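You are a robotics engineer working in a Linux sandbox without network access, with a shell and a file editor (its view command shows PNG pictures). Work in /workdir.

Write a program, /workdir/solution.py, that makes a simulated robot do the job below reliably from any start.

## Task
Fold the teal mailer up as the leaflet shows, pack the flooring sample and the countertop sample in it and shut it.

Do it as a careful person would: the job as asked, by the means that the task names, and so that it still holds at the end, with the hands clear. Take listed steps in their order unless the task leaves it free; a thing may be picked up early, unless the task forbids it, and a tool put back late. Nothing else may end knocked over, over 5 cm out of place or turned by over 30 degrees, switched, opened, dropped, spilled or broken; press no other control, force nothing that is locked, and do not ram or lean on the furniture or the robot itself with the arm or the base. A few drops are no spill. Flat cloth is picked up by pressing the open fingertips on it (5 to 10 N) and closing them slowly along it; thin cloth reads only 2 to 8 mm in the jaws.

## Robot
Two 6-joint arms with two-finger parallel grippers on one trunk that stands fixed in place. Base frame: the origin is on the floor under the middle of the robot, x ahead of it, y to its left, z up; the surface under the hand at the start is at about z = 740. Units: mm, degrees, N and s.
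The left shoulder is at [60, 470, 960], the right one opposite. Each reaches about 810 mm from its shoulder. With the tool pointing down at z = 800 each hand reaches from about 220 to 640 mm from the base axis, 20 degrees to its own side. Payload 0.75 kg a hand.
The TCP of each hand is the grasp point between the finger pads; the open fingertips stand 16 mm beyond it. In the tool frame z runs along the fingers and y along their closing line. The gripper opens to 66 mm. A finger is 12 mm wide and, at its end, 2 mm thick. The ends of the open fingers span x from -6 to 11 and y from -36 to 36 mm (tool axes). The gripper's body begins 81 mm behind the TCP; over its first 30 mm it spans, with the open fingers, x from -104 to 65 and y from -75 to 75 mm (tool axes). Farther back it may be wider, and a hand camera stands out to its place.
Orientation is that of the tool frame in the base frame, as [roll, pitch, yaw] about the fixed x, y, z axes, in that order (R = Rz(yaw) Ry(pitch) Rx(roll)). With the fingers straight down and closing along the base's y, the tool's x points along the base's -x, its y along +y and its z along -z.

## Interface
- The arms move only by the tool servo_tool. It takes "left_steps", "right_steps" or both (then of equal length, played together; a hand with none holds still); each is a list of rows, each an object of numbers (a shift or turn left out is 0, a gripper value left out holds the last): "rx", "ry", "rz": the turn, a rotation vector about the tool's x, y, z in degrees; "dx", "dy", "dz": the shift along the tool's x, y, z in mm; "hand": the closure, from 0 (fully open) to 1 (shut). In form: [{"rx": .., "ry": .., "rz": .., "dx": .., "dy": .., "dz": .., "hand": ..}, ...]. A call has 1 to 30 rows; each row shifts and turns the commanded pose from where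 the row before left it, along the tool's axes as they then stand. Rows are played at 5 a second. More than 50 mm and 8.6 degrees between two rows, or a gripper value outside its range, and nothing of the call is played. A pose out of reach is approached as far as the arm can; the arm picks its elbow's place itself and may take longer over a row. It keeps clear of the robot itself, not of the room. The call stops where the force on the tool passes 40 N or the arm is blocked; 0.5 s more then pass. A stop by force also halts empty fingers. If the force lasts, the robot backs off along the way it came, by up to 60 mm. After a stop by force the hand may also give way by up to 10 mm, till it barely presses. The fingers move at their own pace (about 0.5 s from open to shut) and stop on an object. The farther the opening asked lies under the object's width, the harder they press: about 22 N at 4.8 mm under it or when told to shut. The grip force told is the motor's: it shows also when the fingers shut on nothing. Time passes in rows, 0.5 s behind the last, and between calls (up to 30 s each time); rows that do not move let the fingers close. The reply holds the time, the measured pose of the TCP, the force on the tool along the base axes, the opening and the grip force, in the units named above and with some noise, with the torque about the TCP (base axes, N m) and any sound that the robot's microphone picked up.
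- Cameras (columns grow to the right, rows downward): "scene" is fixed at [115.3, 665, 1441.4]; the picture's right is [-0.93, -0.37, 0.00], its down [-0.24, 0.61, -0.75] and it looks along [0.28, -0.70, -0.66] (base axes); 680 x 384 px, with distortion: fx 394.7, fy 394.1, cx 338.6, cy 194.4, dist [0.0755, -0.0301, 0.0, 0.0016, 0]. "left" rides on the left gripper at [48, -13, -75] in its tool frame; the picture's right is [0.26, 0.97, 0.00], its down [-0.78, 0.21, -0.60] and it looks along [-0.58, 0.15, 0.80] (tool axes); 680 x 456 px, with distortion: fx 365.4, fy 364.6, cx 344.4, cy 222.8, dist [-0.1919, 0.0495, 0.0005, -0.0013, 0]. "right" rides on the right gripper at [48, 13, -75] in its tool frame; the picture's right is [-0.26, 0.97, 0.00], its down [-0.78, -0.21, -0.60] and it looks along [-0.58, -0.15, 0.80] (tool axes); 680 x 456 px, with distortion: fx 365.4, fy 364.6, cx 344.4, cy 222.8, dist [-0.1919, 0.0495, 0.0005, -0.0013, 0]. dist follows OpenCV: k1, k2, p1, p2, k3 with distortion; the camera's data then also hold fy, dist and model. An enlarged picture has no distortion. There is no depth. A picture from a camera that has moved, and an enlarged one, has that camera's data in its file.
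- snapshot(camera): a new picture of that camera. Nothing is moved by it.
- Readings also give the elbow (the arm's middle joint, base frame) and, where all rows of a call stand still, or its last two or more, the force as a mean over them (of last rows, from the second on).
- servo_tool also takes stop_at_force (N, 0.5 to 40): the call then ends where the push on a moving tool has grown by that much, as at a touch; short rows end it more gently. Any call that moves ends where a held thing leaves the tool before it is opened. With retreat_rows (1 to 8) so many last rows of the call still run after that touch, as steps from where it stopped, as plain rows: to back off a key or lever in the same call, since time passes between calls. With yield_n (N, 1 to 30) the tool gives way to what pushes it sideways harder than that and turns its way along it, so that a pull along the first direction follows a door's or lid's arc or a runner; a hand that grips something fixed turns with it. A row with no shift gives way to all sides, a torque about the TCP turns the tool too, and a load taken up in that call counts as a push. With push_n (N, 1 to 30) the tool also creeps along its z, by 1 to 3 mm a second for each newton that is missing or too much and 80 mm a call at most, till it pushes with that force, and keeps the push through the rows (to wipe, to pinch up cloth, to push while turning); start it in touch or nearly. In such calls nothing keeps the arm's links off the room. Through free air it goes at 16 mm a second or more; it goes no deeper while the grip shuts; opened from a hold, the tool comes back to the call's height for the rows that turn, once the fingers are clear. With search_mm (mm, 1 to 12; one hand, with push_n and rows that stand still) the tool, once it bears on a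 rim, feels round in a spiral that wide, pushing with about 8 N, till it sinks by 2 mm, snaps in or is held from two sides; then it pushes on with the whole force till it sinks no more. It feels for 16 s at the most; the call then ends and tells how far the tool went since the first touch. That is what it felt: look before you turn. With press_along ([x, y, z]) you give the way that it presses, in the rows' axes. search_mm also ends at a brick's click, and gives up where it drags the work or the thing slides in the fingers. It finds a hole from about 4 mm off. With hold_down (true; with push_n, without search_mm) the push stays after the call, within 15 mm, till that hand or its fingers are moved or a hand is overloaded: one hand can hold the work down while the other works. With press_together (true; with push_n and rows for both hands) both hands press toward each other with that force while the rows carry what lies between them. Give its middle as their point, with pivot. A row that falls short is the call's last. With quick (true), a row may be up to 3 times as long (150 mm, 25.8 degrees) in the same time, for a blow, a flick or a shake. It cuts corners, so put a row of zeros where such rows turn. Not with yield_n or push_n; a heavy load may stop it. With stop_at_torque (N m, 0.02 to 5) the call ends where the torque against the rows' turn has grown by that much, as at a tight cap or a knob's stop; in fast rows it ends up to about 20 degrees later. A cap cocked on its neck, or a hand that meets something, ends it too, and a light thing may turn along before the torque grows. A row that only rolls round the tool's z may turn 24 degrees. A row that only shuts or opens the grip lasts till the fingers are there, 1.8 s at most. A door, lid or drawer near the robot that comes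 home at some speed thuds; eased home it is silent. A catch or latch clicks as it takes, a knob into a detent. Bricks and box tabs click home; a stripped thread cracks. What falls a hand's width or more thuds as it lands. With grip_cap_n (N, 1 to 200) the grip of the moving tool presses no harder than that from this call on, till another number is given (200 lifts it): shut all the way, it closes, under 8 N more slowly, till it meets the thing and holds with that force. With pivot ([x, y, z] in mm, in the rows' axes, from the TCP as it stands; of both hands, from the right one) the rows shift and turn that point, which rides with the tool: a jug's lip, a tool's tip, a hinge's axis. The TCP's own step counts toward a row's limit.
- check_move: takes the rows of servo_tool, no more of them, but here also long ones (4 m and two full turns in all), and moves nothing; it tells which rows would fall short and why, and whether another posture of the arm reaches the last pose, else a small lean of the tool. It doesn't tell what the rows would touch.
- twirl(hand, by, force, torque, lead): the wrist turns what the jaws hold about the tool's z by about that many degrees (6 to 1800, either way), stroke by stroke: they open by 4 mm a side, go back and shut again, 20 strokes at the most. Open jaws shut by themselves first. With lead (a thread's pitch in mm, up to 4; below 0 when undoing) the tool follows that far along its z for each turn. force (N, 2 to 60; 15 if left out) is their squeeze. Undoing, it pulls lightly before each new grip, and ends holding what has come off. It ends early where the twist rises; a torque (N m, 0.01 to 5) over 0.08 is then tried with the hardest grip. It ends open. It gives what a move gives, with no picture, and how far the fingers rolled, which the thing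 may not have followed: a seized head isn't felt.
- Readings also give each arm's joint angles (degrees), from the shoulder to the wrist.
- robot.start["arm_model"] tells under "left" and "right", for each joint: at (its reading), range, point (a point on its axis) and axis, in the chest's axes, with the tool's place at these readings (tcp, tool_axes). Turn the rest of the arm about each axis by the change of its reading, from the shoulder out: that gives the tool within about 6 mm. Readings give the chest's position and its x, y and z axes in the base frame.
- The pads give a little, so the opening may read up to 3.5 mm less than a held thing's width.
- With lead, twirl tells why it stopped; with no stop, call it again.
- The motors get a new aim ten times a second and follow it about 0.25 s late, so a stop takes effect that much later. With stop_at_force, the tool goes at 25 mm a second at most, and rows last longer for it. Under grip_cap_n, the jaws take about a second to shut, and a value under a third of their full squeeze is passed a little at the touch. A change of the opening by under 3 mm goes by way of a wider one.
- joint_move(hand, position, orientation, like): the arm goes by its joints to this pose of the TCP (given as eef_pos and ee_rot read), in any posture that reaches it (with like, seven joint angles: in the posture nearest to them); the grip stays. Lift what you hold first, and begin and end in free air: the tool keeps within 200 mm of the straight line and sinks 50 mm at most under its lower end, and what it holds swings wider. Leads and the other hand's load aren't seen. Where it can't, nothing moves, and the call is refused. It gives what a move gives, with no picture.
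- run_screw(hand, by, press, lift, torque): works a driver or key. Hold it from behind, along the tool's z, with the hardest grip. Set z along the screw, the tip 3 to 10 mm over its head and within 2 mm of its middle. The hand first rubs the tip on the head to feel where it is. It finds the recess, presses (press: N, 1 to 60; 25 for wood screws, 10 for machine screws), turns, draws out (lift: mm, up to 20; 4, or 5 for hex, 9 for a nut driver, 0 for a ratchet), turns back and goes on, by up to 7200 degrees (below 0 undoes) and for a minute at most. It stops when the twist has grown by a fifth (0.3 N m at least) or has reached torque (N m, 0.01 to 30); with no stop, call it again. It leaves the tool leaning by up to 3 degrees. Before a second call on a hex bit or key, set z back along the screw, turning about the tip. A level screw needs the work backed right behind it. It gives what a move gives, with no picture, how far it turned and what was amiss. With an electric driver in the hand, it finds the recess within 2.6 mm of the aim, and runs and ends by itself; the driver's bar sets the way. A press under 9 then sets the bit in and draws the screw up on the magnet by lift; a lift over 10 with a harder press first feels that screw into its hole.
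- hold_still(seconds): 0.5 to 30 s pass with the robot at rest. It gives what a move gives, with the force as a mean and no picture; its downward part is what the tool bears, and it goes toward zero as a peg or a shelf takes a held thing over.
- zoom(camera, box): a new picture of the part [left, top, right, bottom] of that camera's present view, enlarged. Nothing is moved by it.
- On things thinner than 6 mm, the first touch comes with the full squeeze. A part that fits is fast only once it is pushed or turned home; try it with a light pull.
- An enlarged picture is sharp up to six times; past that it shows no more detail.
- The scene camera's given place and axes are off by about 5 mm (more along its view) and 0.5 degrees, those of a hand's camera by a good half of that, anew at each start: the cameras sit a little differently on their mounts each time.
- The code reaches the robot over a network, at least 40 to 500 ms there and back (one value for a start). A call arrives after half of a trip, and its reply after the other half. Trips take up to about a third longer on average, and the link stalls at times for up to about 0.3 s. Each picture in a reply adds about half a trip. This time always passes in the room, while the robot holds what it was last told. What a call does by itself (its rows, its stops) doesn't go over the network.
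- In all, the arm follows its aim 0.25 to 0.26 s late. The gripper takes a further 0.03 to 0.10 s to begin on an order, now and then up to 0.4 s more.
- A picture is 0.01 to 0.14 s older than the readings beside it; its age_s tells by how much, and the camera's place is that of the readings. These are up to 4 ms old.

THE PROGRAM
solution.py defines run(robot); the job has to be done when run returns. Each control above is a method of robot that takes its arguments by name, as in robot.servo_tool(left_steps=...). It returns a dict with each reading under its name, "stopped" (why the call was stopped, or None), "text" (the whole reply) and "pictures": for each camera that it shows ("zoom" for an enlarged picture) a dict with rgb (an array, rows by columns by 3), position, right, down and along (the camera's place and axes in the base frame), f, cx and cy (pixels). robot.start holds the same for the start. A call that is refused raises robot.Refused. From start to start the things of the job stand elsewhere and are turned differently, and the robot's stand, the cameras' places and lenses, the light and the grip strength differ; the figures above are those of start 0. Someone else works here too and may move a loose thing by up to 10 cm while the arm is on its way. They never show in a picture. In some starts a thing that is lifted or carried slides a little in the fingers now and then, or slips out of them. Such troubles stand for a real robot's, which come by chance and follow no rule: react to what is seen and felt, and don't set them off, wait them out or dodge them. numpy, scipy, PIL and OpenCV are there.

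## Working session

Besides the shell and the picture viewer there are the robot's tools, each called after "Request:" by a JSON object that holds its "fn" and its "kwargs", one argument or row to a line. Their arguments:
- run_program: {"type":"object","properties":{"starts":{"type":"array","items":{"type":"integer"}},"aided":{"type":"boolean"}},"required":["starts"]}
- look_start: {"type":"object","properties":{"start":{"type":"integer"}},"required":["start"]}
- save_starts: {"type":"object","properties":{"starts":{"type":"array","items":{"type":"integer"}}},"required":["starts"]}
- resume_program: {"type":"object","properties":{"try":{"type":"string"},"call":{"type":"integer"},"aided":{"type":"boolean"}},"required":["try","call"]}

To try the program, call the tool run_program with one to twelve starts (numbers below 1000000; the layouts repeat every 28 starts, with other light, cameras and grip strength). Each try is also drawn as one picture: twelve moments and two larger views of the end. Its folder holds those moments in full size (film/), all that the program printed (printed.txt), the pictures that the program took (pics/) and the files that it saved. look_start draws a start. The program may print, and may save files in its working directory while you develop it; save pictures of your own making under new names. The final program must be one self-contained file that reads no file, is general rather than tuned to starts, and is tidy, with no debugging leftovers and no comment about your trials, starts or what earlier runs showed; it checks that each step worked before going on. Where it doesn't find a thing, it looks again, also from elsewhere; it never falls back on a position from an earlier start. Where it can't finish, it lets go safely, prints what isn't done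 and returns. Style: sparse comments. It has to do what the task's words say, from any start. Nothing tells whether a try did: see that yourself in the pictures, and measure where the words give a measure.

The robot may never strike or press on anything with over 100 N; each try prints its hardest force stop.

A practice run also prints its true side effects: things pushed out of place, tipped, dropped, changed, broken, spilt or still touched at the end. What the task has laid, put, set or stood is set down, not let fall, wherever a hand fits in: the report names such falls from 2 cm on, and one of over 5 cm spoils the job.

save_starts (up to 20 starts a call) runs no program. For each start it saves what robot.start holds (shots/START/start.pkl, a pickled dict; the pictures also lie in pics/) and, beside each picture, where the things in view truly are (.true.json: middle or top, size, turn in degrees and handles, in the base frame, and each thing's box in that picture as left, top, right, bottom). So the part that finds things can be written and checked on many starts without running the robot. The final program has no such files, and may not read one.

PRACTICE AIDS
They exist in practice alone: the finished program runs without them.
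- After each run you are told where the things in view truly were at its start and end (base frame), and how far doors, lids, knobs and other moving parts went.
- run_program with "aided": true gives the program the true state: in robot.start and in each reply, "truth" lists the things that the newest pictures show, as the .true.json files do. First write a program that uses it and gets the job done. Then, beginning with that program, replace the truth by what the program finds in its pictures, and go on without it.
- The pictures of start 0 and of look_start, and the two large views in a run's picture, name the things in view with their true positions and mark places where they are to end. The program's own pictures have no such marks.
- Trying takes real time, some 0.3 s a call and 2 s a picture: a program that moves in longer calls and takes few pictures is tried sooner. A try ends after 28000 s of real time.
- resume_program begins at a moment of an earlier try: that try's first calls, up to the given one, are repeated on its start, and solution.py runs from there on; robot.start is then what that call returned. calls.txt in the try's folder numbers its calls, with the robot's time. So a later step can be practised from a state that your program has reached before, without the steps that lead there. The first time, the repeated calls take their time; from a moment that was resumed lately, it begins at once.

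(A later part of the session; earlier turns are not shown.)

```bash
cd /workdir; ls -R runs/003_start0; cat runs/003_start0/calls.txt; cut -c1-400 runs/003_start0/printed.txt | head -30
```

```text
runs/003_start0:
calls.txt
film
film.png
pics
printed.txt
solution.py

runs/003_start0/film:
00_0s.png
01_0s.png
02_5s.png
03_5s.png
04_5s.png
05_5s.png
06_7s.png
07_7s.png
08_7s.png
09_7s.png
10_7s.png
11_7s.png

runs/003_start0/pics:
000_left.json
000_left.png
000_right.json
000_right.png
000_scene.json
000_scene.png
002_left.json
002_left.png
003_zoom.json
003_zoom.png
004_zoom.json
004_zoom.png
005_zoom.json
005_zoom.png
006_zoom.json
006_zoom.png
010_left.json
010_left.png
011_scene.json
011_scene.png
1 1.8 s servo_tool
2 2.0 s snapshot
3 2.5 s zoom
4 2.9 s zoom
5 3.3 s zoom
6 3.8 s zoom
7 5.3 s hold_still
8 6.3 s servo_tool
9 6.5 s snapshot
10 6.9 s snapshot
11 7.3 s check_move
['Refused', 'start']
[{'name': 'teal mailer', 'centre': [348.0, -41.0, 741.0], 'size': [186.0, 113.0, 3.0], 'yaw': -113.0, 'tilt': 0, 'foot_top_z': [740.0, 743.0]}, {'name': 'flooring sample', 'centre': [344.0, -343.0, 748.0], 'size': [100.0, 48.0, 16.0], 'yaw': 141.0, 'tilt': 0, 'foot_top_z': [740.0, 756.0]}, {'name': 'teal mailer inside', 'top': [351.0, -43.0, 743.0], 'size': [142.0, 86.0], 'yaw': -113.0}, {'name': 
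t: 1.8
left_eef_pos: [375.8, -17.6, 1005.7]
left_ee_rot: [-179.6, 13.5, -179.7]
left_contact_force: [-3.0, 6.3, -1.2]
left_wrist_torque: [-0.24, -0.06, -0.04]
left_finger_gap: 66.1
left_finger_force: 0.0
left_joint angles: [61.0, 53.7, 0.0, 14.8, -12.0, 104.3, 57.5]
left_elbow: [191.0, 228.7, 1091.1]
left hand out of reach, approached as far as the arm can: row 5 (row 5: the arm is stretched; short by 13.0 mm and 1.0 degrees)
right_eef_pos: [419.7, -272.7, 1024.0]
right_ee_rot: [-179.5, -0.5, -179.9]
right_contact_force: [-1.2, -0.6, -0.7]
right_wrist_torque: [0.13, -0.17, 0.02]
right_finger_gap: 66.2
right_finger_force: 0.1
right_joint angles: [28.8, 10.5, 0.0, 83.4, -0.1, 86.8, 28.7]
right_elbow: [157.6, -415.1, 1243.8]
left joints allow a turn about the tool's z of: [230.0, -110.0]
chest position: [0.2, 0.2, 960.1]
chest axes: [[1.0, 0.0, 0.0], [0.0, 1.0, 0.0], [0.0, 0.0, 1.0]] dict_keys(['stopped', 'text', 't', 'left_eef_pos', 'left_ee_rot', 'left_contact_force', 'left_wrist_torque', 'left_finger_gap', 'left_finger_force', 'left_joint angles', 'left_elbow', 'left hand out of reach, approached as far as the arm can', 'right_eef_pos', 'right_ee_rot', 'right_contact_force', 'right_wrist_torque', 'right_finger_
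taken dict_keys(['stopped', 'text', 'taken', 'truth', 'pictures'])
1.85 times; it has an f, cx and cy of its own {'position': array([ 312.3,  -30.9, 1066.9]), 'right': array([-0.2517,  0.9655, -0.0674]), 'down': array([0.6137, 0.213 , 0.7603]), 'along': array([ 0.7484,  0.15  , -0.6461]), 'f': 676.0, 'cx': 348.5, 'cy': 244.1, 'age_s': 0.114, 'rgb': (455, 680, 3)}
1.99 times; it has an f, cx and cy of its own {'position': array([ 312.3,  -30.9, 1066.9]), 'right': array([-0.2517,  0.9655, -0.0675]), 'down': array([0.6136, 0.2131, 0.7603]), 'along': array([ 0.7484,  0.1499, -0.646 ]), 'f': 726.2, 'cx': 560.3, 'cy': 49.9, 'age_s': 0.089, 'rgb': (455, 680, 3)}
2.03 times; it has an f, cx and cy of its own {'position': array([ 312.3,  -30.9, 1067. ]), 'right': array([-0.2516,  0.9655, -0.0677]), 'down': array([0.6135, 0.2132, 0.7604]), 'along': array([ 0.7485,  0.1498, -0.646 ]), 'f': 742.4, 'cx': 206.1, 'cy': 49.6, 'age_s': 0.099, 'rgb': (455, 680, 3)}
t: 6.3
left_eef_pos: [375.8, -17.9, 1006.2]
left_ee_rot: [-179.5, 13.6, -179.7]
```

View /workdir/runs/003_start0/film.png

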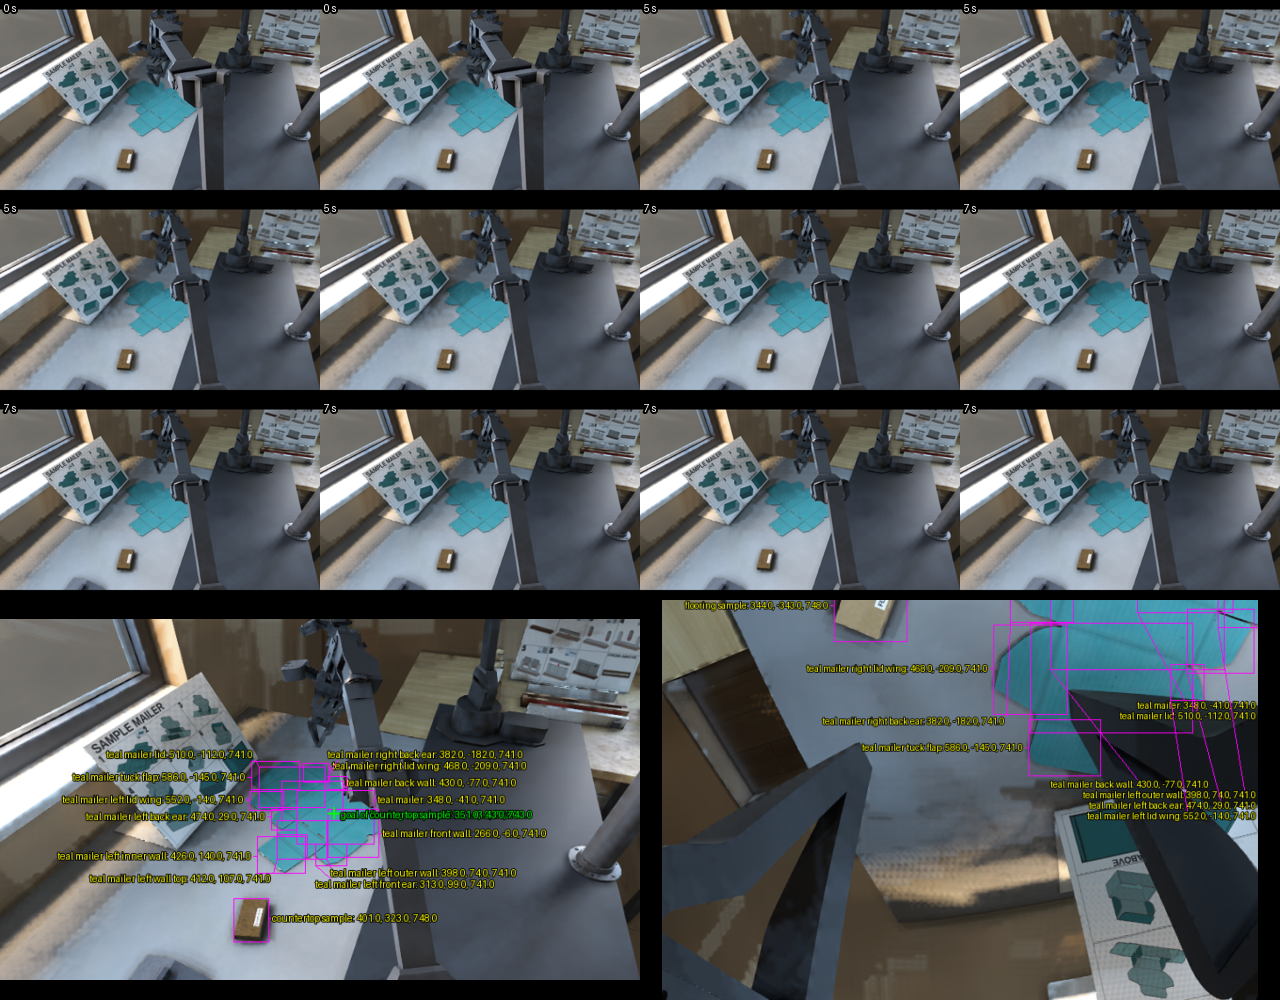

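```bash
cd /workdir; python3 -c "
from PIL import Image
a=Image.open('runs/003_start0/pics/004_zoom.png').rotate(180);b=Image.open('runs/003_start0/pics/005_zoom.png').rotate(180);c=Image.open('runs/003_start0/pics/006_zoom.png');d=Image.open('runs/003_start0/pics/002_left.png').rotate(180)
W=Image.new('RGB',(1360,1100));W.paste(a,(0,0));W.paste(b,(680,0));W.paste(c,(0,456));W.paste(d,(680,456));W.save('dev/t.png')"
```

```text
(no output)
```

View /workdir/dev/t.png

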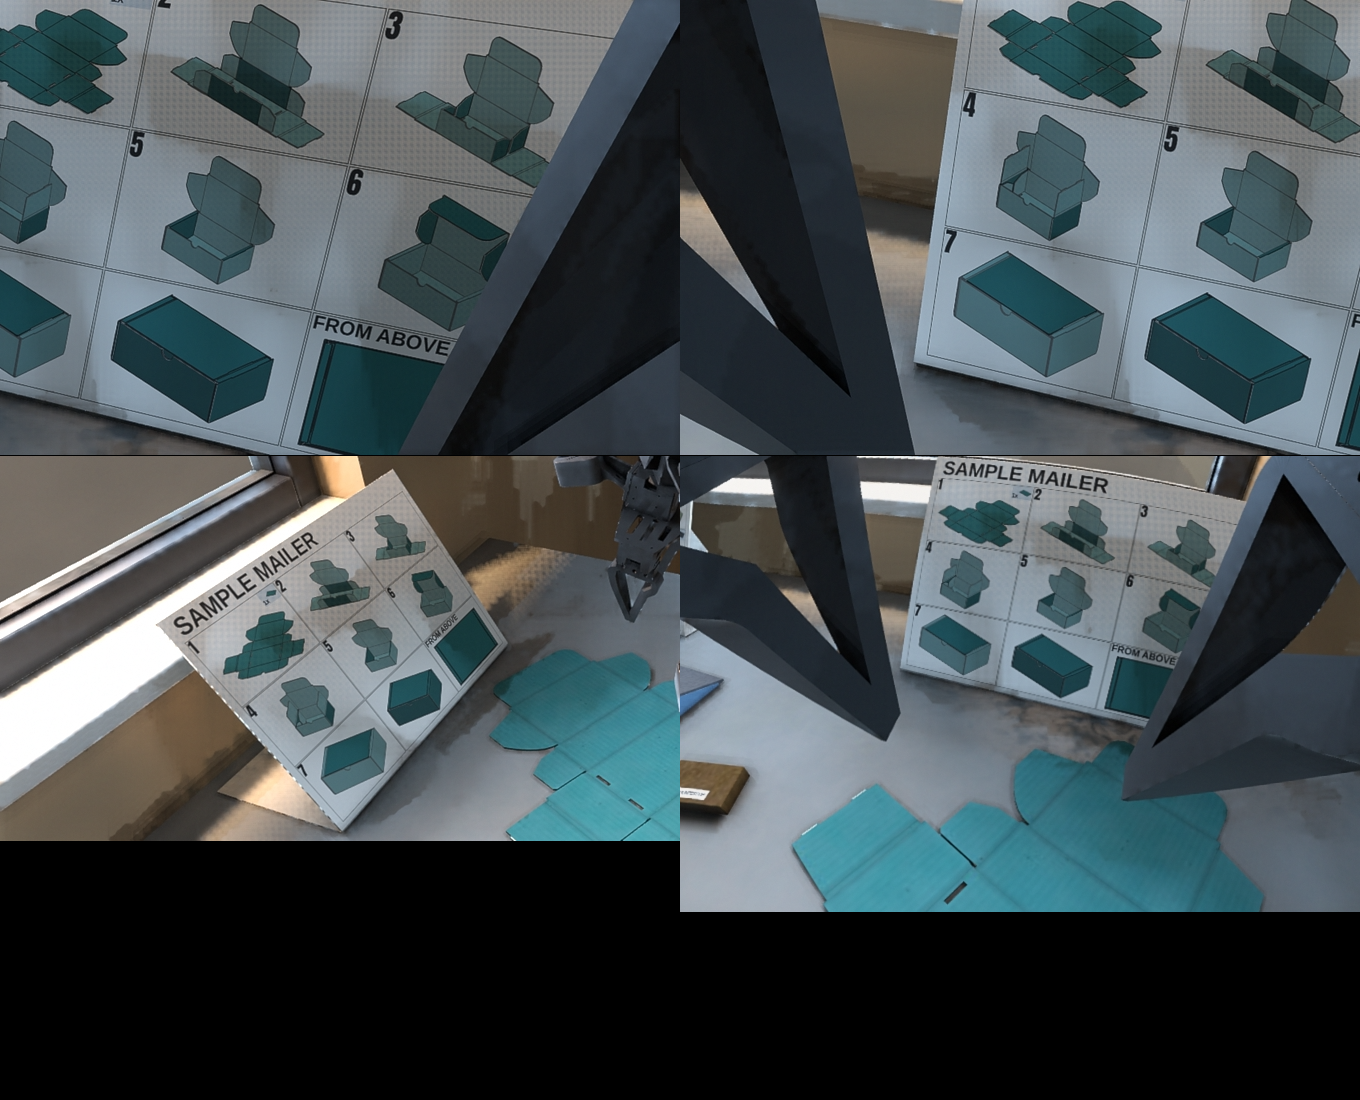

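```bash
cd /workdir
cat > dev/lib0.py <<'E'
import numpy as np, cv2, time, pickle
from scipy.spatial.transform import Rotation as Rot
np.set_printoptions(precision=1,suppress=True,linewidth=200)
def unit(v):
    v=np.asarray(v,float); return v/np.linalg.norm(v)
def rot(axis,deg): return Rot.from_rotvec(unit(axis)*np.radians(deg)).as_matrix()
def frame(z,x=None,y=None):
    z=unit(z)
    if x is not None:
        x=np.asarray(x,float); x=unit(x-z*(x@z)); y=np.cross(z,x)
    else:
        y=np.asarray(y,float); y=unit(y-z*(y@z)); x=np.cross(y,z)
    return np.c_[x,y,z]
def pose(r,h): return np.array(r[h+'_eef_pos'],float), Rot.from_euler('xyz',r[h+'_ee_rot'],degrees=True).as_matrix()
LOG=[]
class Bot:
    def __init__(s,robot):
        s.robot=robot; s.r=robot.start; s.cmd={h:pose(s.r,h) for h in ('left','right')}; s.grip={'left':0,'right':0}
    def rows(s,h,way,step=35,turn=8):
        out=[]; p,R=s.cmd[h]
        for p1,R1 in way:
            p1=np.asarray(p1,float)
            rv=Rot.from_matrix(R.T@R1).as_rotvec(); d=p1-p
            n=int(max(1,np.ceil(np.linalg.norm(d)/step),np.ceil(np.degrees(np.linalg.norm(rv))/turn)))
            for i in range(n):
                e=R.T@d/n; w=np.degrees(rv)/n
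                out.append(dict(dx=e[0],dy=e[1],dz=e[2],rx=w[0],ry=w[1],rz=w[2],hand=s.grip[h])); R=R@Rot.from_rotvec(rv/n).as_matrix()
            p=p1
        s.cmd[h]=(p,R)
        return out
    def go(s,left=None,right=None,step=35,turn=8,rest=0,**kw):
        rows={h:s.rows(h,w,step,turn) for h,w in (('left',left),('right',right)) if w is not None}
        n=max(map(len,rows.values()))+rest
        for h in rows: rows[h]+=[dict(hand=s.grip[h])]*(n-len(rows[h]))
        for i in range(0,n,30):
            s.r=s.robot.servo_tool(**{h+'_steps':v[i:i+30] for h,v in rows.items()},**kw)
            extra=[(k,v) for k,v in s.r.items() if 'reach' in k or 'sound' in k or 'heard' in k]
            if s.r['stopped'] or extra: print('  !!',s.r['stopped'],extra)
            if s.r['stopped']: break
        LOG.append(('go',dict(s.cmd),{k:v for k,v in s.r.items() if k!='pictures'}))
        return s.r
    def show(s,h,tag=''):
        p,R=pose(s.r,h); c,C=s.cmd[h]
        print(tag,h,'t',s.r['t'],'p',p,'err',p-c,'rerr',np.degrees(Rot.from_matrix(R@C.T).as_rotvec()),'F',s.r[h+'_contact_force'],'gap',s.r[h+'_finger_gap'],'q',np.array(s.r[h+'_joint angles'])[[0,1,3,4,5,6]])
    def snap(s,cam,tag=''):
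        r=s.robot.snapshot(camera=cam); LOG.append(('pic',tag,cam,r['pictures'][cam],{k:v for k,v in s.r.items() if k!='pictures'},r.get('truth'))); return r
    def zoom(s,cam,box,tag=''):
        r=s.robot.zoom(camera=cam,box=[int(b) for b in box]); LOG.append(('zoom',tag,cam,r['pictures']['zoom'],{k:v for k,v in s.r.items() if k!='pictures'},r.get('truth'))); return r
def thing(r,name):
    for t in r.get('truth') or []:
        if t['name']==name: return t
def run(robot):
    try: main(robot)
    finally: pickle.dump(LOG,open('log.pkl','wb'))
E
cat > dev/e1.py <<'E'
def main(robot):
    b=Bot(robot); m=thing(robot.start,'teal mailer'); c=np.array(m['centre']); c[2]=740
    for h,sg in (('left',1),('right',-1)):
        o='right' if h=='left' else 'left'
        b.go(**{o:[((330,-sg*380,1020),frame((0,0,-1),x=(-1,0,0)))]})
        for i,(p,z,x) in enumerate([
            ((330,sg*130,1030),(0,0,-1),(0,sg,0)),
            ((330,sg*130,1030),(0,sg*.3,-1),(0,sg,0)),
            ((300,sg*120,1000),(-.3,0,-1),(-1,sg*.3,0)),
            ((300,sg*120,900),(0,0,-1),(-1,sg*1,0)),
            ((300,sg*120,900),(0,-sg*.7,-1),(0,-sg*1,0)),
            ((300,sg*120,830),(0,-sg*.7,-1),(-1,0,0)),
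            ((330,sg*200,830),(0,0,-1),(0,sg,0)),
            ((330,sg*200,930),(0,0,-1),(0,sg,0)),
            ]):
            if i==4: continue
            b.grip[h]=1 if i in (1,5,7) else 0
            b.go(**{h:[(p,frame(z,x=x))]},rest=2); b.show(h,i); b.snap(h,i)
        p,R=b.cmd[h]
        for d in [(0,0,-2)]*4+[(0,0,2)]*4+[(2,0,0)]*4+[(-2,0,0)]*4+[(0,2,0)]*4+[(0,-2,0)]*4:
            p=p+d; b.go(**{h:[(p,R)]}); b.show(h,d)
        b.go(**{h:[((330,sg*300,1020),frame((0,0,-1),x=(-1,0,0)))]})
    print(b.r['text'])
E
cat dev/lib0.py dev/e1.py > solution.py
```

```text
(no output)
```

Request:
{"fn": "run_program", "kwargs": {
  "starts": [4],
  "aided": true
}}

```text
start 4: the program ran to its end; ended at 96 s after 80 calls; force stops 0; side effects: none; picture: runs/004_start4/film.png
truly, at the start (base frame, mm): teal mailer middle [339.0, 38.0, 741.0], turned -89.0 degrees; flooring sample middle [428.0, -337.0, 748.0], turned 99.0 degrees; teal mailer inside top [343.0, 38.0, 743.0], turned -89.0 degrees; countertop sample middle [332.0, 350.0, 748.0], turned 54.0 degrees; teal mailer left back ear middle [425.0, 155.0, 741.0], turned to 0.0 degrees (shut 90.0, open 0.0); teal mailer left wall top middle [337.0, 200.0, 741.0], turned to 0.0 degrees (shut 90.0, open 0.0); teal mailer left inner wall middle [336.0, 235.0, 741.0], turned to 0.0 degrees (shut 90.0, open 0.0); teal mailer left outer wall middle [337.0, 164.0, 741.0], turned to -0.0 degrees (shut 90.0, open 0.0); teal mailer left lid wing middle [514.0, 147.0, 741.0], turned to 0.0 degrees (shut 90.0, open 0.0); teal mailer right wall top middle [341.0, -124.0, 741.0], turned to 0.0 degrees (shut 90.0, open 0.0); teal mailer back wall middle [428.0, 40.0, 741.0], turned to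 -0.0 degrees (shut 90.0, open 0.0); teal mailer right outer wall middle [341.0, -88.0, 741.0], turned to -0.0 degrees (shut 90.0, open 0.0); teal mailer right inner wall middle [342.0, -159.0, 741.0], turned to 0.0 degrees (shut 90.0, open 0.0); teal mailer left front ear middle [250.0, 152.0, 741.0], turned to -0.0 degrees (shut 90.0, open 0.0); teal mailer lid middle [515.0, 41.0, 741.0], turned to -0.0 degrees (shut 90.0, open 0.0); teal mailer right front ear middle [253.0, -78.0, 741.0], turned to -0.0 degrees (shut 90.0, open 0.0)
truly, at the end (base frame, mm): teal mailer middle [339.0, 38.0, 741.0], turned -89.0 degrees; flooring sample middle [428.0, -337.0, 748.0], turned 99.0 degrees; countertop sample middle [332.0, 350.0, 748.0], turned 54.0 degrees; teal mailer right inner wall middle [342.0, -159.0, 741.0], turned to 0.0 degrees (shut 90.0, open 0.0); model bed middle [260.0, 515.0, 753.0], turned -90.0 degrees; teal mailer left inner wall middle [336.0, 235.0, 741.0], turned to 0.0 degrees (shut 90.0, open 0.0); model steps middle [345.0, 535.0, 748.0], turned -90.0 degrees; teal mailer right wall top middle [341.0, -124.0, 741.0], turned to 0.0 degrees (shut 90.0, open 0.0); teal mailer left wall top middle [337.0, 200.0, 741.0], turned to 0.0 degrees (shut 90.0, open 0.0); teal mailer right outer wall middle [341.0, -88.0, 741.0], turned to -0.0 degrees (shut 90.0, open 0.0); model sofa middle [255.0, 590.0, 752.0], turned -90.0 degrees; teal mailer left outer wall middle [337.0, 164.0, 741.0], turned to -0.0 degrees (shut 90.0, open 0.0); teal mailer right front ear middle [253.0, -78.0, 741.0], turned to -0.0 degrees (shut 90.0, open 0.0); model roof middle [475.0, 575.0, 763.0], turned -88.0 degrees; model porch middle [335.0, 625.0, 758.0], turned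 -90.0 degrees; teal mailer right back ear middle [428.0, -75.0, 741.0], turned to 0.0 degrees (shut 90.0, open 0.0)
truly, parts that move: teal mailer left back ear turns from 90 (shut) to 0 (open) degrees: 0 at the start, 0 to 0 on the way, 0 at the end; teal mailer left wall top turns from 90 (shut) to 0 (open) degrees: 0 at the start, 0 to 0 on the way, 0 at the end; teal mailer left inner wall turns from 90 (shut) to 0 (open) degrees: 0 at the start, 0 to 0 on the way, 0 at the end; teal mailer left outer wall turns from 90 (shut) to 0 (open) degrees: -0 at the start, -0 to -0 on the way, -0 at the end; teal mailer left lid wing turns from 90 (shut) to 0 (open) degrees: 0 at the start, 0 to 0 on the way, 0 at the end; teal mailer right wall top turns from 90 (shut) to 0 (open) degrees: 0 at the start, 0 to 0 on the way, 0 at the end; teal mailer back wall turns from 90 (shut) to 0 (open) degrees: -0 at the start, -0 to -0 on the way, -0 at the end; teal mailer right outer wall turns from 90 (shut) to 0 (open) degrees: -0 at the start, -0 to -0 on the way, -0 at the end
-2, 0, 0) right t 83.6 p [ 335.  -200.   927.1] err [ 1.   0.  -2.9] rerr [-0.4  0.5 -0.3] F [5.1, 4.0, 0.2] gap 0.1 q [ 44.4  10.2 103.    0.1  67.5 -45.3]
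(-2, 0, 0) right t 84.5 p [ 333.7 -199.4  926.6] err [ 1.7  0.6 -3.4] rerr [-0.4  0.6 -0.3] F [4.9, 5.0, 0.8] gap 0.1 q [ 44.6  10.2 103.1   0.1  67.5 -45.1]
(-2, 0, 0) right t 85.5 p [ 331.6 -199.9  925.1] err [ 1.6  0.1 -4.9] rerr [-0.6  0.8 -0.3] F [6.7, 6.3, -0.9] gap 0.1 q [ 44.8  10.2 103.4   0.1  67.5 -45. ]
(0, 2, 0) right t 86.4 p [ 330.4 -199.2  924.8] err [ 0.4 -1.2 -5.2] rerr [-0.7  0.8 -0.3] F [3.0, 2.2, -0.6] gap 0.1 q [ 45.   10.1 103.5   0.1  67.5 -44.8]
(0, 2, 0) right t 87.3 p [ 329.5 -198.1  925.1] err [-0.5 -2.1 -4.9] rerr [-0.7  0.8 -0.3] F [0.0, -1.1, -3.4] gap 0.1 q [ 45.2  10.1 103.5   0.1  67.5 -44.6]
(0, 2, 0) right t 88.2 p [ 328.8 -197.4  925.6] err [-1.2 -3.4 -4.4] rerr [-0.6  0.8 -0.3] F [-2.3, -1.6, -2.7] gap 0.1 q [ 45.4  10.1 103.4   0.1  67.5 -44.4]
(0, 2, 0) right t 89.2 p [ 328.5 -194.1  927.1] err [-1.5 -2.1 -2.9] rerr [-0.4  0.5 -0.3] F [-2.7, -4.3, -3.4] gap 0.1 q [ 45.7  10.1 103.1   0.1  67.5 -44.1]
(0, -2, 0) right t 90.1 p [ 328.7 -193.9  927.3] err [-1.3  0.1 -2.7] rerr [-0.3  0.5 -0.3] F [3.2, 2.7, 0.3] gap 0.1 q [ 45.7  10.1 103.    0.1  67.5 -44.1]
(0, -2, 0) right t 91.0 p [ 329.8 -195.   927.4] err [-0.2  1.  -2.6] rerr [-0.3  0.4 -0.3] F [4.4, 5.1, 0.6] gap 0.1 q [ 45.5  10.1 103.1   0.1  67.4 -44.3]
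(0, -2, 0) right t 92.0 p [ 329.7 -196.5  926. ] err [-0.3  1.5 -4. ] rerr [-0.4  0.5 -0.3] F [5.9, 5.8, 0.5] gap 0.1 q [ 45.4  10.1 103.3   0.1  67.3 -44.4]
(0, -2, 0) right t 92.9 p [ 329.6 -198.4  924.8] err [-0.4  1.6 -5.2] rerr [-0.5  0.6 -0.3] F [5.4, 6.7, 0.6] gap 0.1 q [ 45.2  10.1 103.6   0.1  67.2 -44.6]
t: 96.0
left_eef_pos: [328.4, 380.7, 1018.5]
left_ee_rot: [-179.6, 0.1, 179.9]
left_contact_force: [1.8, -0.6, 0.2]
left_wrist_torque: [0.02, 0.02, -0.03]
left_finger_gap: 0.2
left_finger_force: 17.9
left_joint angles: [18.2, -13.8, 0.0, 112.9, 0.4, 80.8, 18.0]
left_elbow: [44.5, 473.8, 1268.9]
right_eef_pos: [328.9, -299.8, 1011.8]
right_ee_rot: [-179.8, -1.2, -179.4]
right_contact_force: [1.4, 1.3, -3.8]
right_wrist_torque: [0.05, -0.2, 0.03]
right_finger_gap: 0.1
right_finger_force: 19.0
right_joint angles: [32.0, -6.2, 0.0, 106.4, 0.5, 81.0, 31.3]
right_elbow: [83.1, -454.1, 1264.4]
right joints allow a turn about the tool's z of: [140.0, -200.0]
chest position: [0.1, 0.1, 960.0]
chest axes: [[1.0, 0.0, 0.0], [0.0, 1.0, 0.0], [0.0, 0.0, 1.0]]
```

```bash
cd /workdir; head -32 runs/004_start4/printed.txt | cut -c1-170; cat > dev/mont.py <<'E'
import sys,glob
from PIL import Image, ImageDraw
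def mont(files,out='dev/t.png',cols=3,w=680):
    ims=[Image.open(f).convert('RGB') for f in files]
    ims=[i.resize((w,int(i.height*w/i.width))) for i in ims]
    h=max(i.height for i in ims); rows=(len(ims)+cols-1)//cols
    W=Image.new('RGB',(w*cols,h*rows))
    for k,(i,f) in enumerate(zip(ims,files)):
        ImageDraw.Draw(i).text((4,4),f.split('/')[-1][:-4],fill='red',font_size=18); W.paste(i,(w*(k%cols),h*(k//cols)))
    W.save(out)
if __name__=='__main__':
    cols=int(sys.argv[1]); w=int(sys.argv[2]); mont(sys.argv[3:],cols=cols,w=w)
E
python3 dev/mont.py 4 450 $(ls runs/004_start4/pics/*.png | tail -n +4)
```

```text
0 left t 5.8 p [ 330.4  130.3 1019.1] err [  0.4   0.3 -10.9] rerr [1.2 0.6 0.3] F [0.2, 1.6, -4.6] gap 65.9 q [ 51.6  15.9  76.7  -0.4  88.8 -38.1]
1 left t 7.9 p [ 329.5  131.4 1032.5] err [-0.5  1.4  2.5] rerr [-0.3 -0.5 -0.1] F [-6.3, 9.6, -3.9] gap 0.0 q [ 55.9  24.3  62.9 -10.  106.1 -35.9]
2 left t 11.4 p [300.5 118.5 990.2] err [ 0.5 -1.5 -9.8] rerr [ 1.3  0.6 -0.6] F [7.8, -9.5, 1.2] gap 66.2 q [49.9 22.1 74.6 12.3 95.7 32. ]
3 left t 13.8 p [301.1 121.5 890.4] err [ 1.1  1.5 -9.6] rerr [1.3 0.4 0.2] F [1.7, -3.3, -2.0] gap 66.2 q [55.5 20.  96.  -0.5 65.3 10.9]
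5 left t 16.9 p [301.1 118.6 832.5] err [ 1.1 -1.4  2.5] rerr [-0.  -0.5 -0. ] F [2.0, -2.5, 0.9] gap 0.0 q [ 44.7  17.5 123.2  63.5  26.8 -10.6]
6 left t 20.8 p [332.9 200.8 830.9] err [2.9 0.8 0.9] rerr [-0.2 -0.4  0.4] F [1.8, -2.0, 0.5] gap 66.2 q [ 44.7  18.8 111.5  -0.3  49.3 -44.8]
7 left t 22.8 p [329.6 203.4 921. ] err [-0.4  3.4 -9. ] rerr [0.9 0.6 0.3] F [-0.2, 0.2, -4.8] gap 0.2 q [ 44.8   9.8 104.7  -0.3  66.5 -44.9]
(0, 0, -2) left t 24.1 p [329.5 203.  921.4] err [-0.5  3.  -6.6] rerr [0.8 0.5 0.2] F [3.5, -2.0, -1.8] gap 0.2 q [ 44.9   9.8 104.7  -0.3  66.5 -44.9]
(0, 0, -2) left t 25.0 p [330.1 202.3 921.7] err [ 0.1  2.3 -4.3] rerr [0.6 0.3 0.2] F [4.4, -3.5, -0.6] gap 0.2 q [ 44.9   9.8 104.7  -0.3  66.2 -44.9]
(0, 0, -2) left t 25.9 p [331.  201.3 921.7] err [ 1.   1.3 -2.3] rerr [0.4 0.1 0.2] F [3.3, -1.6, 0.1] gap 0.2 q [ 44.9   9.8 104.7  -0.3  65.9 -44.9]
(0, 0, -2) left t 26.9 p [331.7 200.5 921.5] err [ 1.7  0.5 -0.5] rerr [ 0.1 -0.2  0.2] F [4.8, -5.1, 0.3] gap 0.2 q [ 44.9   9.7 104.8  -0.3  65.5 -44.9]
(0, 0, 2) left t 27.8 p [331.6 200.6 921.4] err [ 1.6  0.6 -2.6] rerr [ 0.1 -0.2  0.2] F [2.2, -1.5, -0.8] gap 0.2 q [ 44.9   9.7 104.8  -0.3  65.5 -44.8]
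(0, 0, 2) left t 28.7 p [330.9 201.2 921.5] err [ 0.9  1.2 -4.5] rerr [0.3 0.  0.2] F [0.8, 0.0, -2.7] gap 0.2 q [ 44.9   9.7 104.8  -0.3  65.7 -44.8]
(0, 0, 2) left t 29.7 p [330.3 201.9 921.7] err [ 0.3  1.9 -6.3] rerr [0.5 0.2 0.2] F [0.3, -1.3, -3.7] gap 0.2 q [ 44.9   9.7 104.8  -0.3  66.1 -44.8]
(0, 0, 2) left t 30.6 p [329.6 202.5 922.3] err [-0.4  2.5 -7.7] rerr [0.7 0.4 0.2] F [-1.0, 1.3, -4.1] gap 0.2 q [ 44.9   9.7 104.7  -0.3  66.5 -44.8]
(2, 0, 0) left t 31.5 p [329.9 201.8 923.5] err [-2.1  1.8 -6.5] rerr [0.6 0.3 0.2] F [-1.3, 1.5, -4.3] gap 0.2 q [ 44.9   9.7 104.5  -0.3  66.6 -44.8]
(2, 0, 0) left t 32.4 p [332.3 201.7 925.2] err [-1.7  1.7 -4.8] rerr [0.4 0.1 0.2] F [-2.8, 2.7, -3.0] gap 0.2 q [ 44.7   9.7 104.1  -0.3  66.7 -45. ]
(2, 0, 0) left t 33.4 p [334.5 201.1 927.2] err [-1.5  1.1 -2.8] rerr [ 0.2 -0.1  0.2] F [-3.1, 2.0, -2.6] gap 0.2 q [ 44.5   9.7 103.7  -0.3  66.7 -45.2]
(2, 0, 0) left t 34.3 p [336.9 200.9 929.2] err [-1.1  0.9 -0.8] rerr [ 0.  -0.3  0.3] F [-4.9, 3.3, -1.7] gap 0.2 q [ 44.3   9.7 103.3  -0.3  66.8 -45.4]
(-2, 0, 0) left t 35.2 p [337.  200.8 929.4] err [ 1.   0.8 -0.6] rerr [-0.1 -0.3  0.3] F [-1.0, 1.7, -1.2] gap 0.2 q [ 44.3   9.7 103.3  -0.2  66.8 -45.4]
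(-2, 0, 0) left t 36.1 p [336.7 200.5 929.4] err [ 2.7  0.5 -0.6] rerr [-0.1 -0.3  0.2] F [2.5, -2.7, 0.1] gap 0.2 q [ 44.3   9.6 103.3  -0.2  66.8 -45.4]
(-2, 0, 0) left t 37.0 p [334.4 200.8 928. ] err [ 2.4  0.8 -2. ] rerr [ 0.2 -0.1  0.2] F [4.0, -4.5, 0.1] gap 0.2 q [ 44.6   9.6 103.6  -0.2  66.8 -45.1]
(-2, 0, 0) left t 38.0 p [331.8 201.3 926.1] err [ 1.8  1.3 -3.9] rerr [0.4 0.1 0.2] F [4.7, -4.6, 0.8] gap 0.2 q [ 44.8   9.6 104.   -0.2  66.8 -44.9]
(0, 2, 0) left t 38.9 p [330.7 202.  924.8] err [ 0.7  0.  -5.2] rerr [0.6 0.3 0.2] F [5.0, -5.4, 0.4] gap 0.2 q [ 44.8   9.6 104.2  -0.2  66.8 -44.9]
(0, 2, 0) left t 39.8 p [330.5 203.4 923.7] err [ 0.5 -0.6 -6.3] rerr [0.7 0.4 0.2] F [5.9, -6.6, 0.2] gap 0.2 q [ 44.7   9.6 104.5  -0.2  66.7 -45. ]
(0, 2, 0) left t 40.8 p [330.5 205.2 923.8] err [ 0.5 -0.8 -6.2] rerr [0.7 0.4 0.2] F [6.0, -7.4, 0.1] gap 0.2 q [ 44.5   9.3 104.8  -0.2  66.6 -45.2]
(0, 2, 0) left t 41.7 p [330.1 207.3 923.9] err [ 0.1 -0.7 -6.1] rerr [0.7 0.4 0.2] F [5.8, -6.4, 0.4] gap 0.2 q [ 44.3   9.1 105.1  -0.2  66.6 -45.4]
(0, -2, 0) left t 42.6 p [330.  207.4 923.8] err [ 0.   1.4 -6.2] rerr [0.7 0.4 0.3] F [4.0, -3.2, -1.7] gap 0.2 q [ 44.3   9.1 105.2  -0.2  66.6 -45.4]
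(0, -2, 0) left t 43.5 p [329.6 207.  924. ] err [-0.4  3.  -6. ] rerr [0.7 0.4 0.2] F [1.7, -0.4, -1.9] gap 0.2 q [ 44.4   9.  105.2  -0.2  66.6 -45.3]
(0, -2, 0) left t 44.5 p [329.7 205.7 924.9] err [-0.3  3.7 -5.1] rerr [0.5 0.3 0.2] F [-1.6, 1.9, -3.3] gap 0.2 q [ 44.5   9.  105.   -0.2  66.6 -45.2]
(0, -2, 0) left t 45.4 p [329.9 203.3 926.5] err [-0.1  3.3 -3.5] rerr [0.3 0.  0.2] F [-2.0, 2.8, -2.9] gap 0.2 q [ 44.8   9.  104.7  -0.2  66.6 -44.9]
0 right t 53.4 p [ 329.3 -132.5 1033.7] err [-0.7 -2.5  3.7] rerr [ 0.4 -0.2 -0.4] F [-6.3, -8.8, -3.4] gap 66.3 q [ 51.4  14.   76.7   0.   88.9 -38.3]
```

View /workdir/dev/t.png

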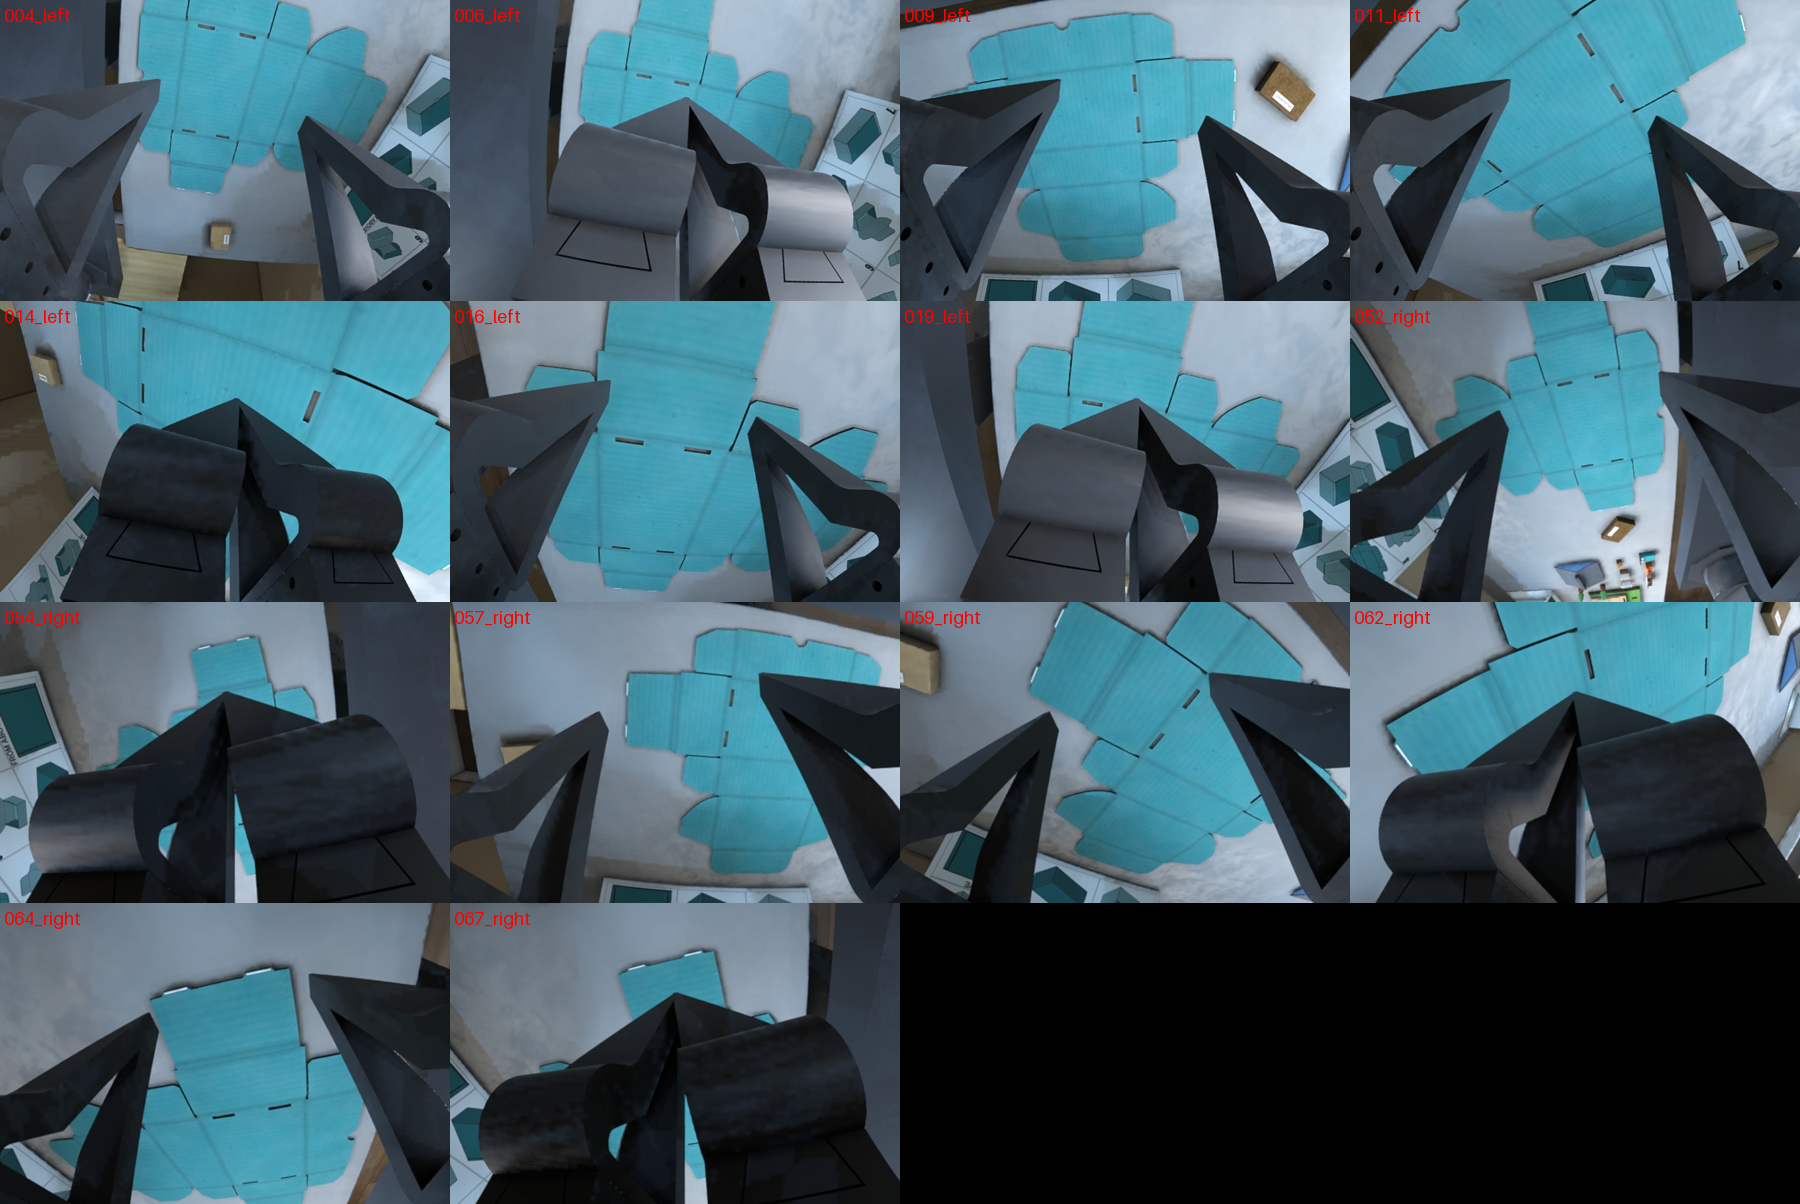

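```bash
cd /workdir; cat > dev/geo.py <<'E'
import numpy as np, cv2, pickle
from scipy.spatial.transform import Rotation as Rot
np.set_printoptions(precision=1,suppress=True,linewidth=200)
def proj(pic,P):
    P=np.asarray(P,float); C=np.c_[pic['right'],pic['down'],pic['along']]
    q=(P-pic['position'])@C; x=q[...,0]/q[...,2]; y=q[...,1]/q[...,2]
    if 'dist' in pic:
        k1,k2,p1,p2,k3=pic['dist']; r2=x*x+y*y; g=1+k1*r2+k2*r2*r2+k3*r2**3
        x,y=x*g+2*p1*x*y+p2*(r2+2*x*x), y*g+p1*(r2+2*y*y)+2*p2*x*y
    return np.stack([pic['f']*x+pic['cx'],pic.get('fy',pic['f'])*y+pic['cy']],-1)
def ortho(pic,c,yaw,z=743,box=(-250,250,-150,310),s=2):
    u=np.array([np.cos(np.radians(yaw)),np.sin(np.radians(yaw)),0]); v=np.array([-u[1],u[0],0])
    U,V=np.meshgrid(np.arange(box[0],box[1],1/s),np.arange(box[3],box[2],-1/s))
    P=np.array([c[0],c[1],z])+U[...,None]*u+V[...,None]*v
    m=proj(pic,P).astype(np.float32)
    return cv2.remap(pic['rgb'],m[...,0],m[...,1],cv2.INTER_CUBIC)
E
cat > dev/a1.py <<'E'
from geo import *
from PIL import Image
L=[l for l in pickle.load(open('runs/004_start4/log.pkl','rb')) if l[0]=='pic']
ims=[ortho(L[i][3],(339,38),-89,s=2) for i in (2,9,0,7)]
for im in ims:
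    for u in (-93,93): cv2.line(im,(int((u+250)*2),0),(int((u+250)*2),920),(255,0,0),1)
    for v in (-56.5,56.5,121.5,231): cv2.line(im,(0,int((310-v)*2)),(1000,int((310-v)*2)),(255,0,0),1)
Image.fromarray(np.vstack([np.hstack(ims[:2]),np.hstack(ims[2:])])).save('dev/t.png')
E
python3 dev/a1.py
```

```text
(no output)
```

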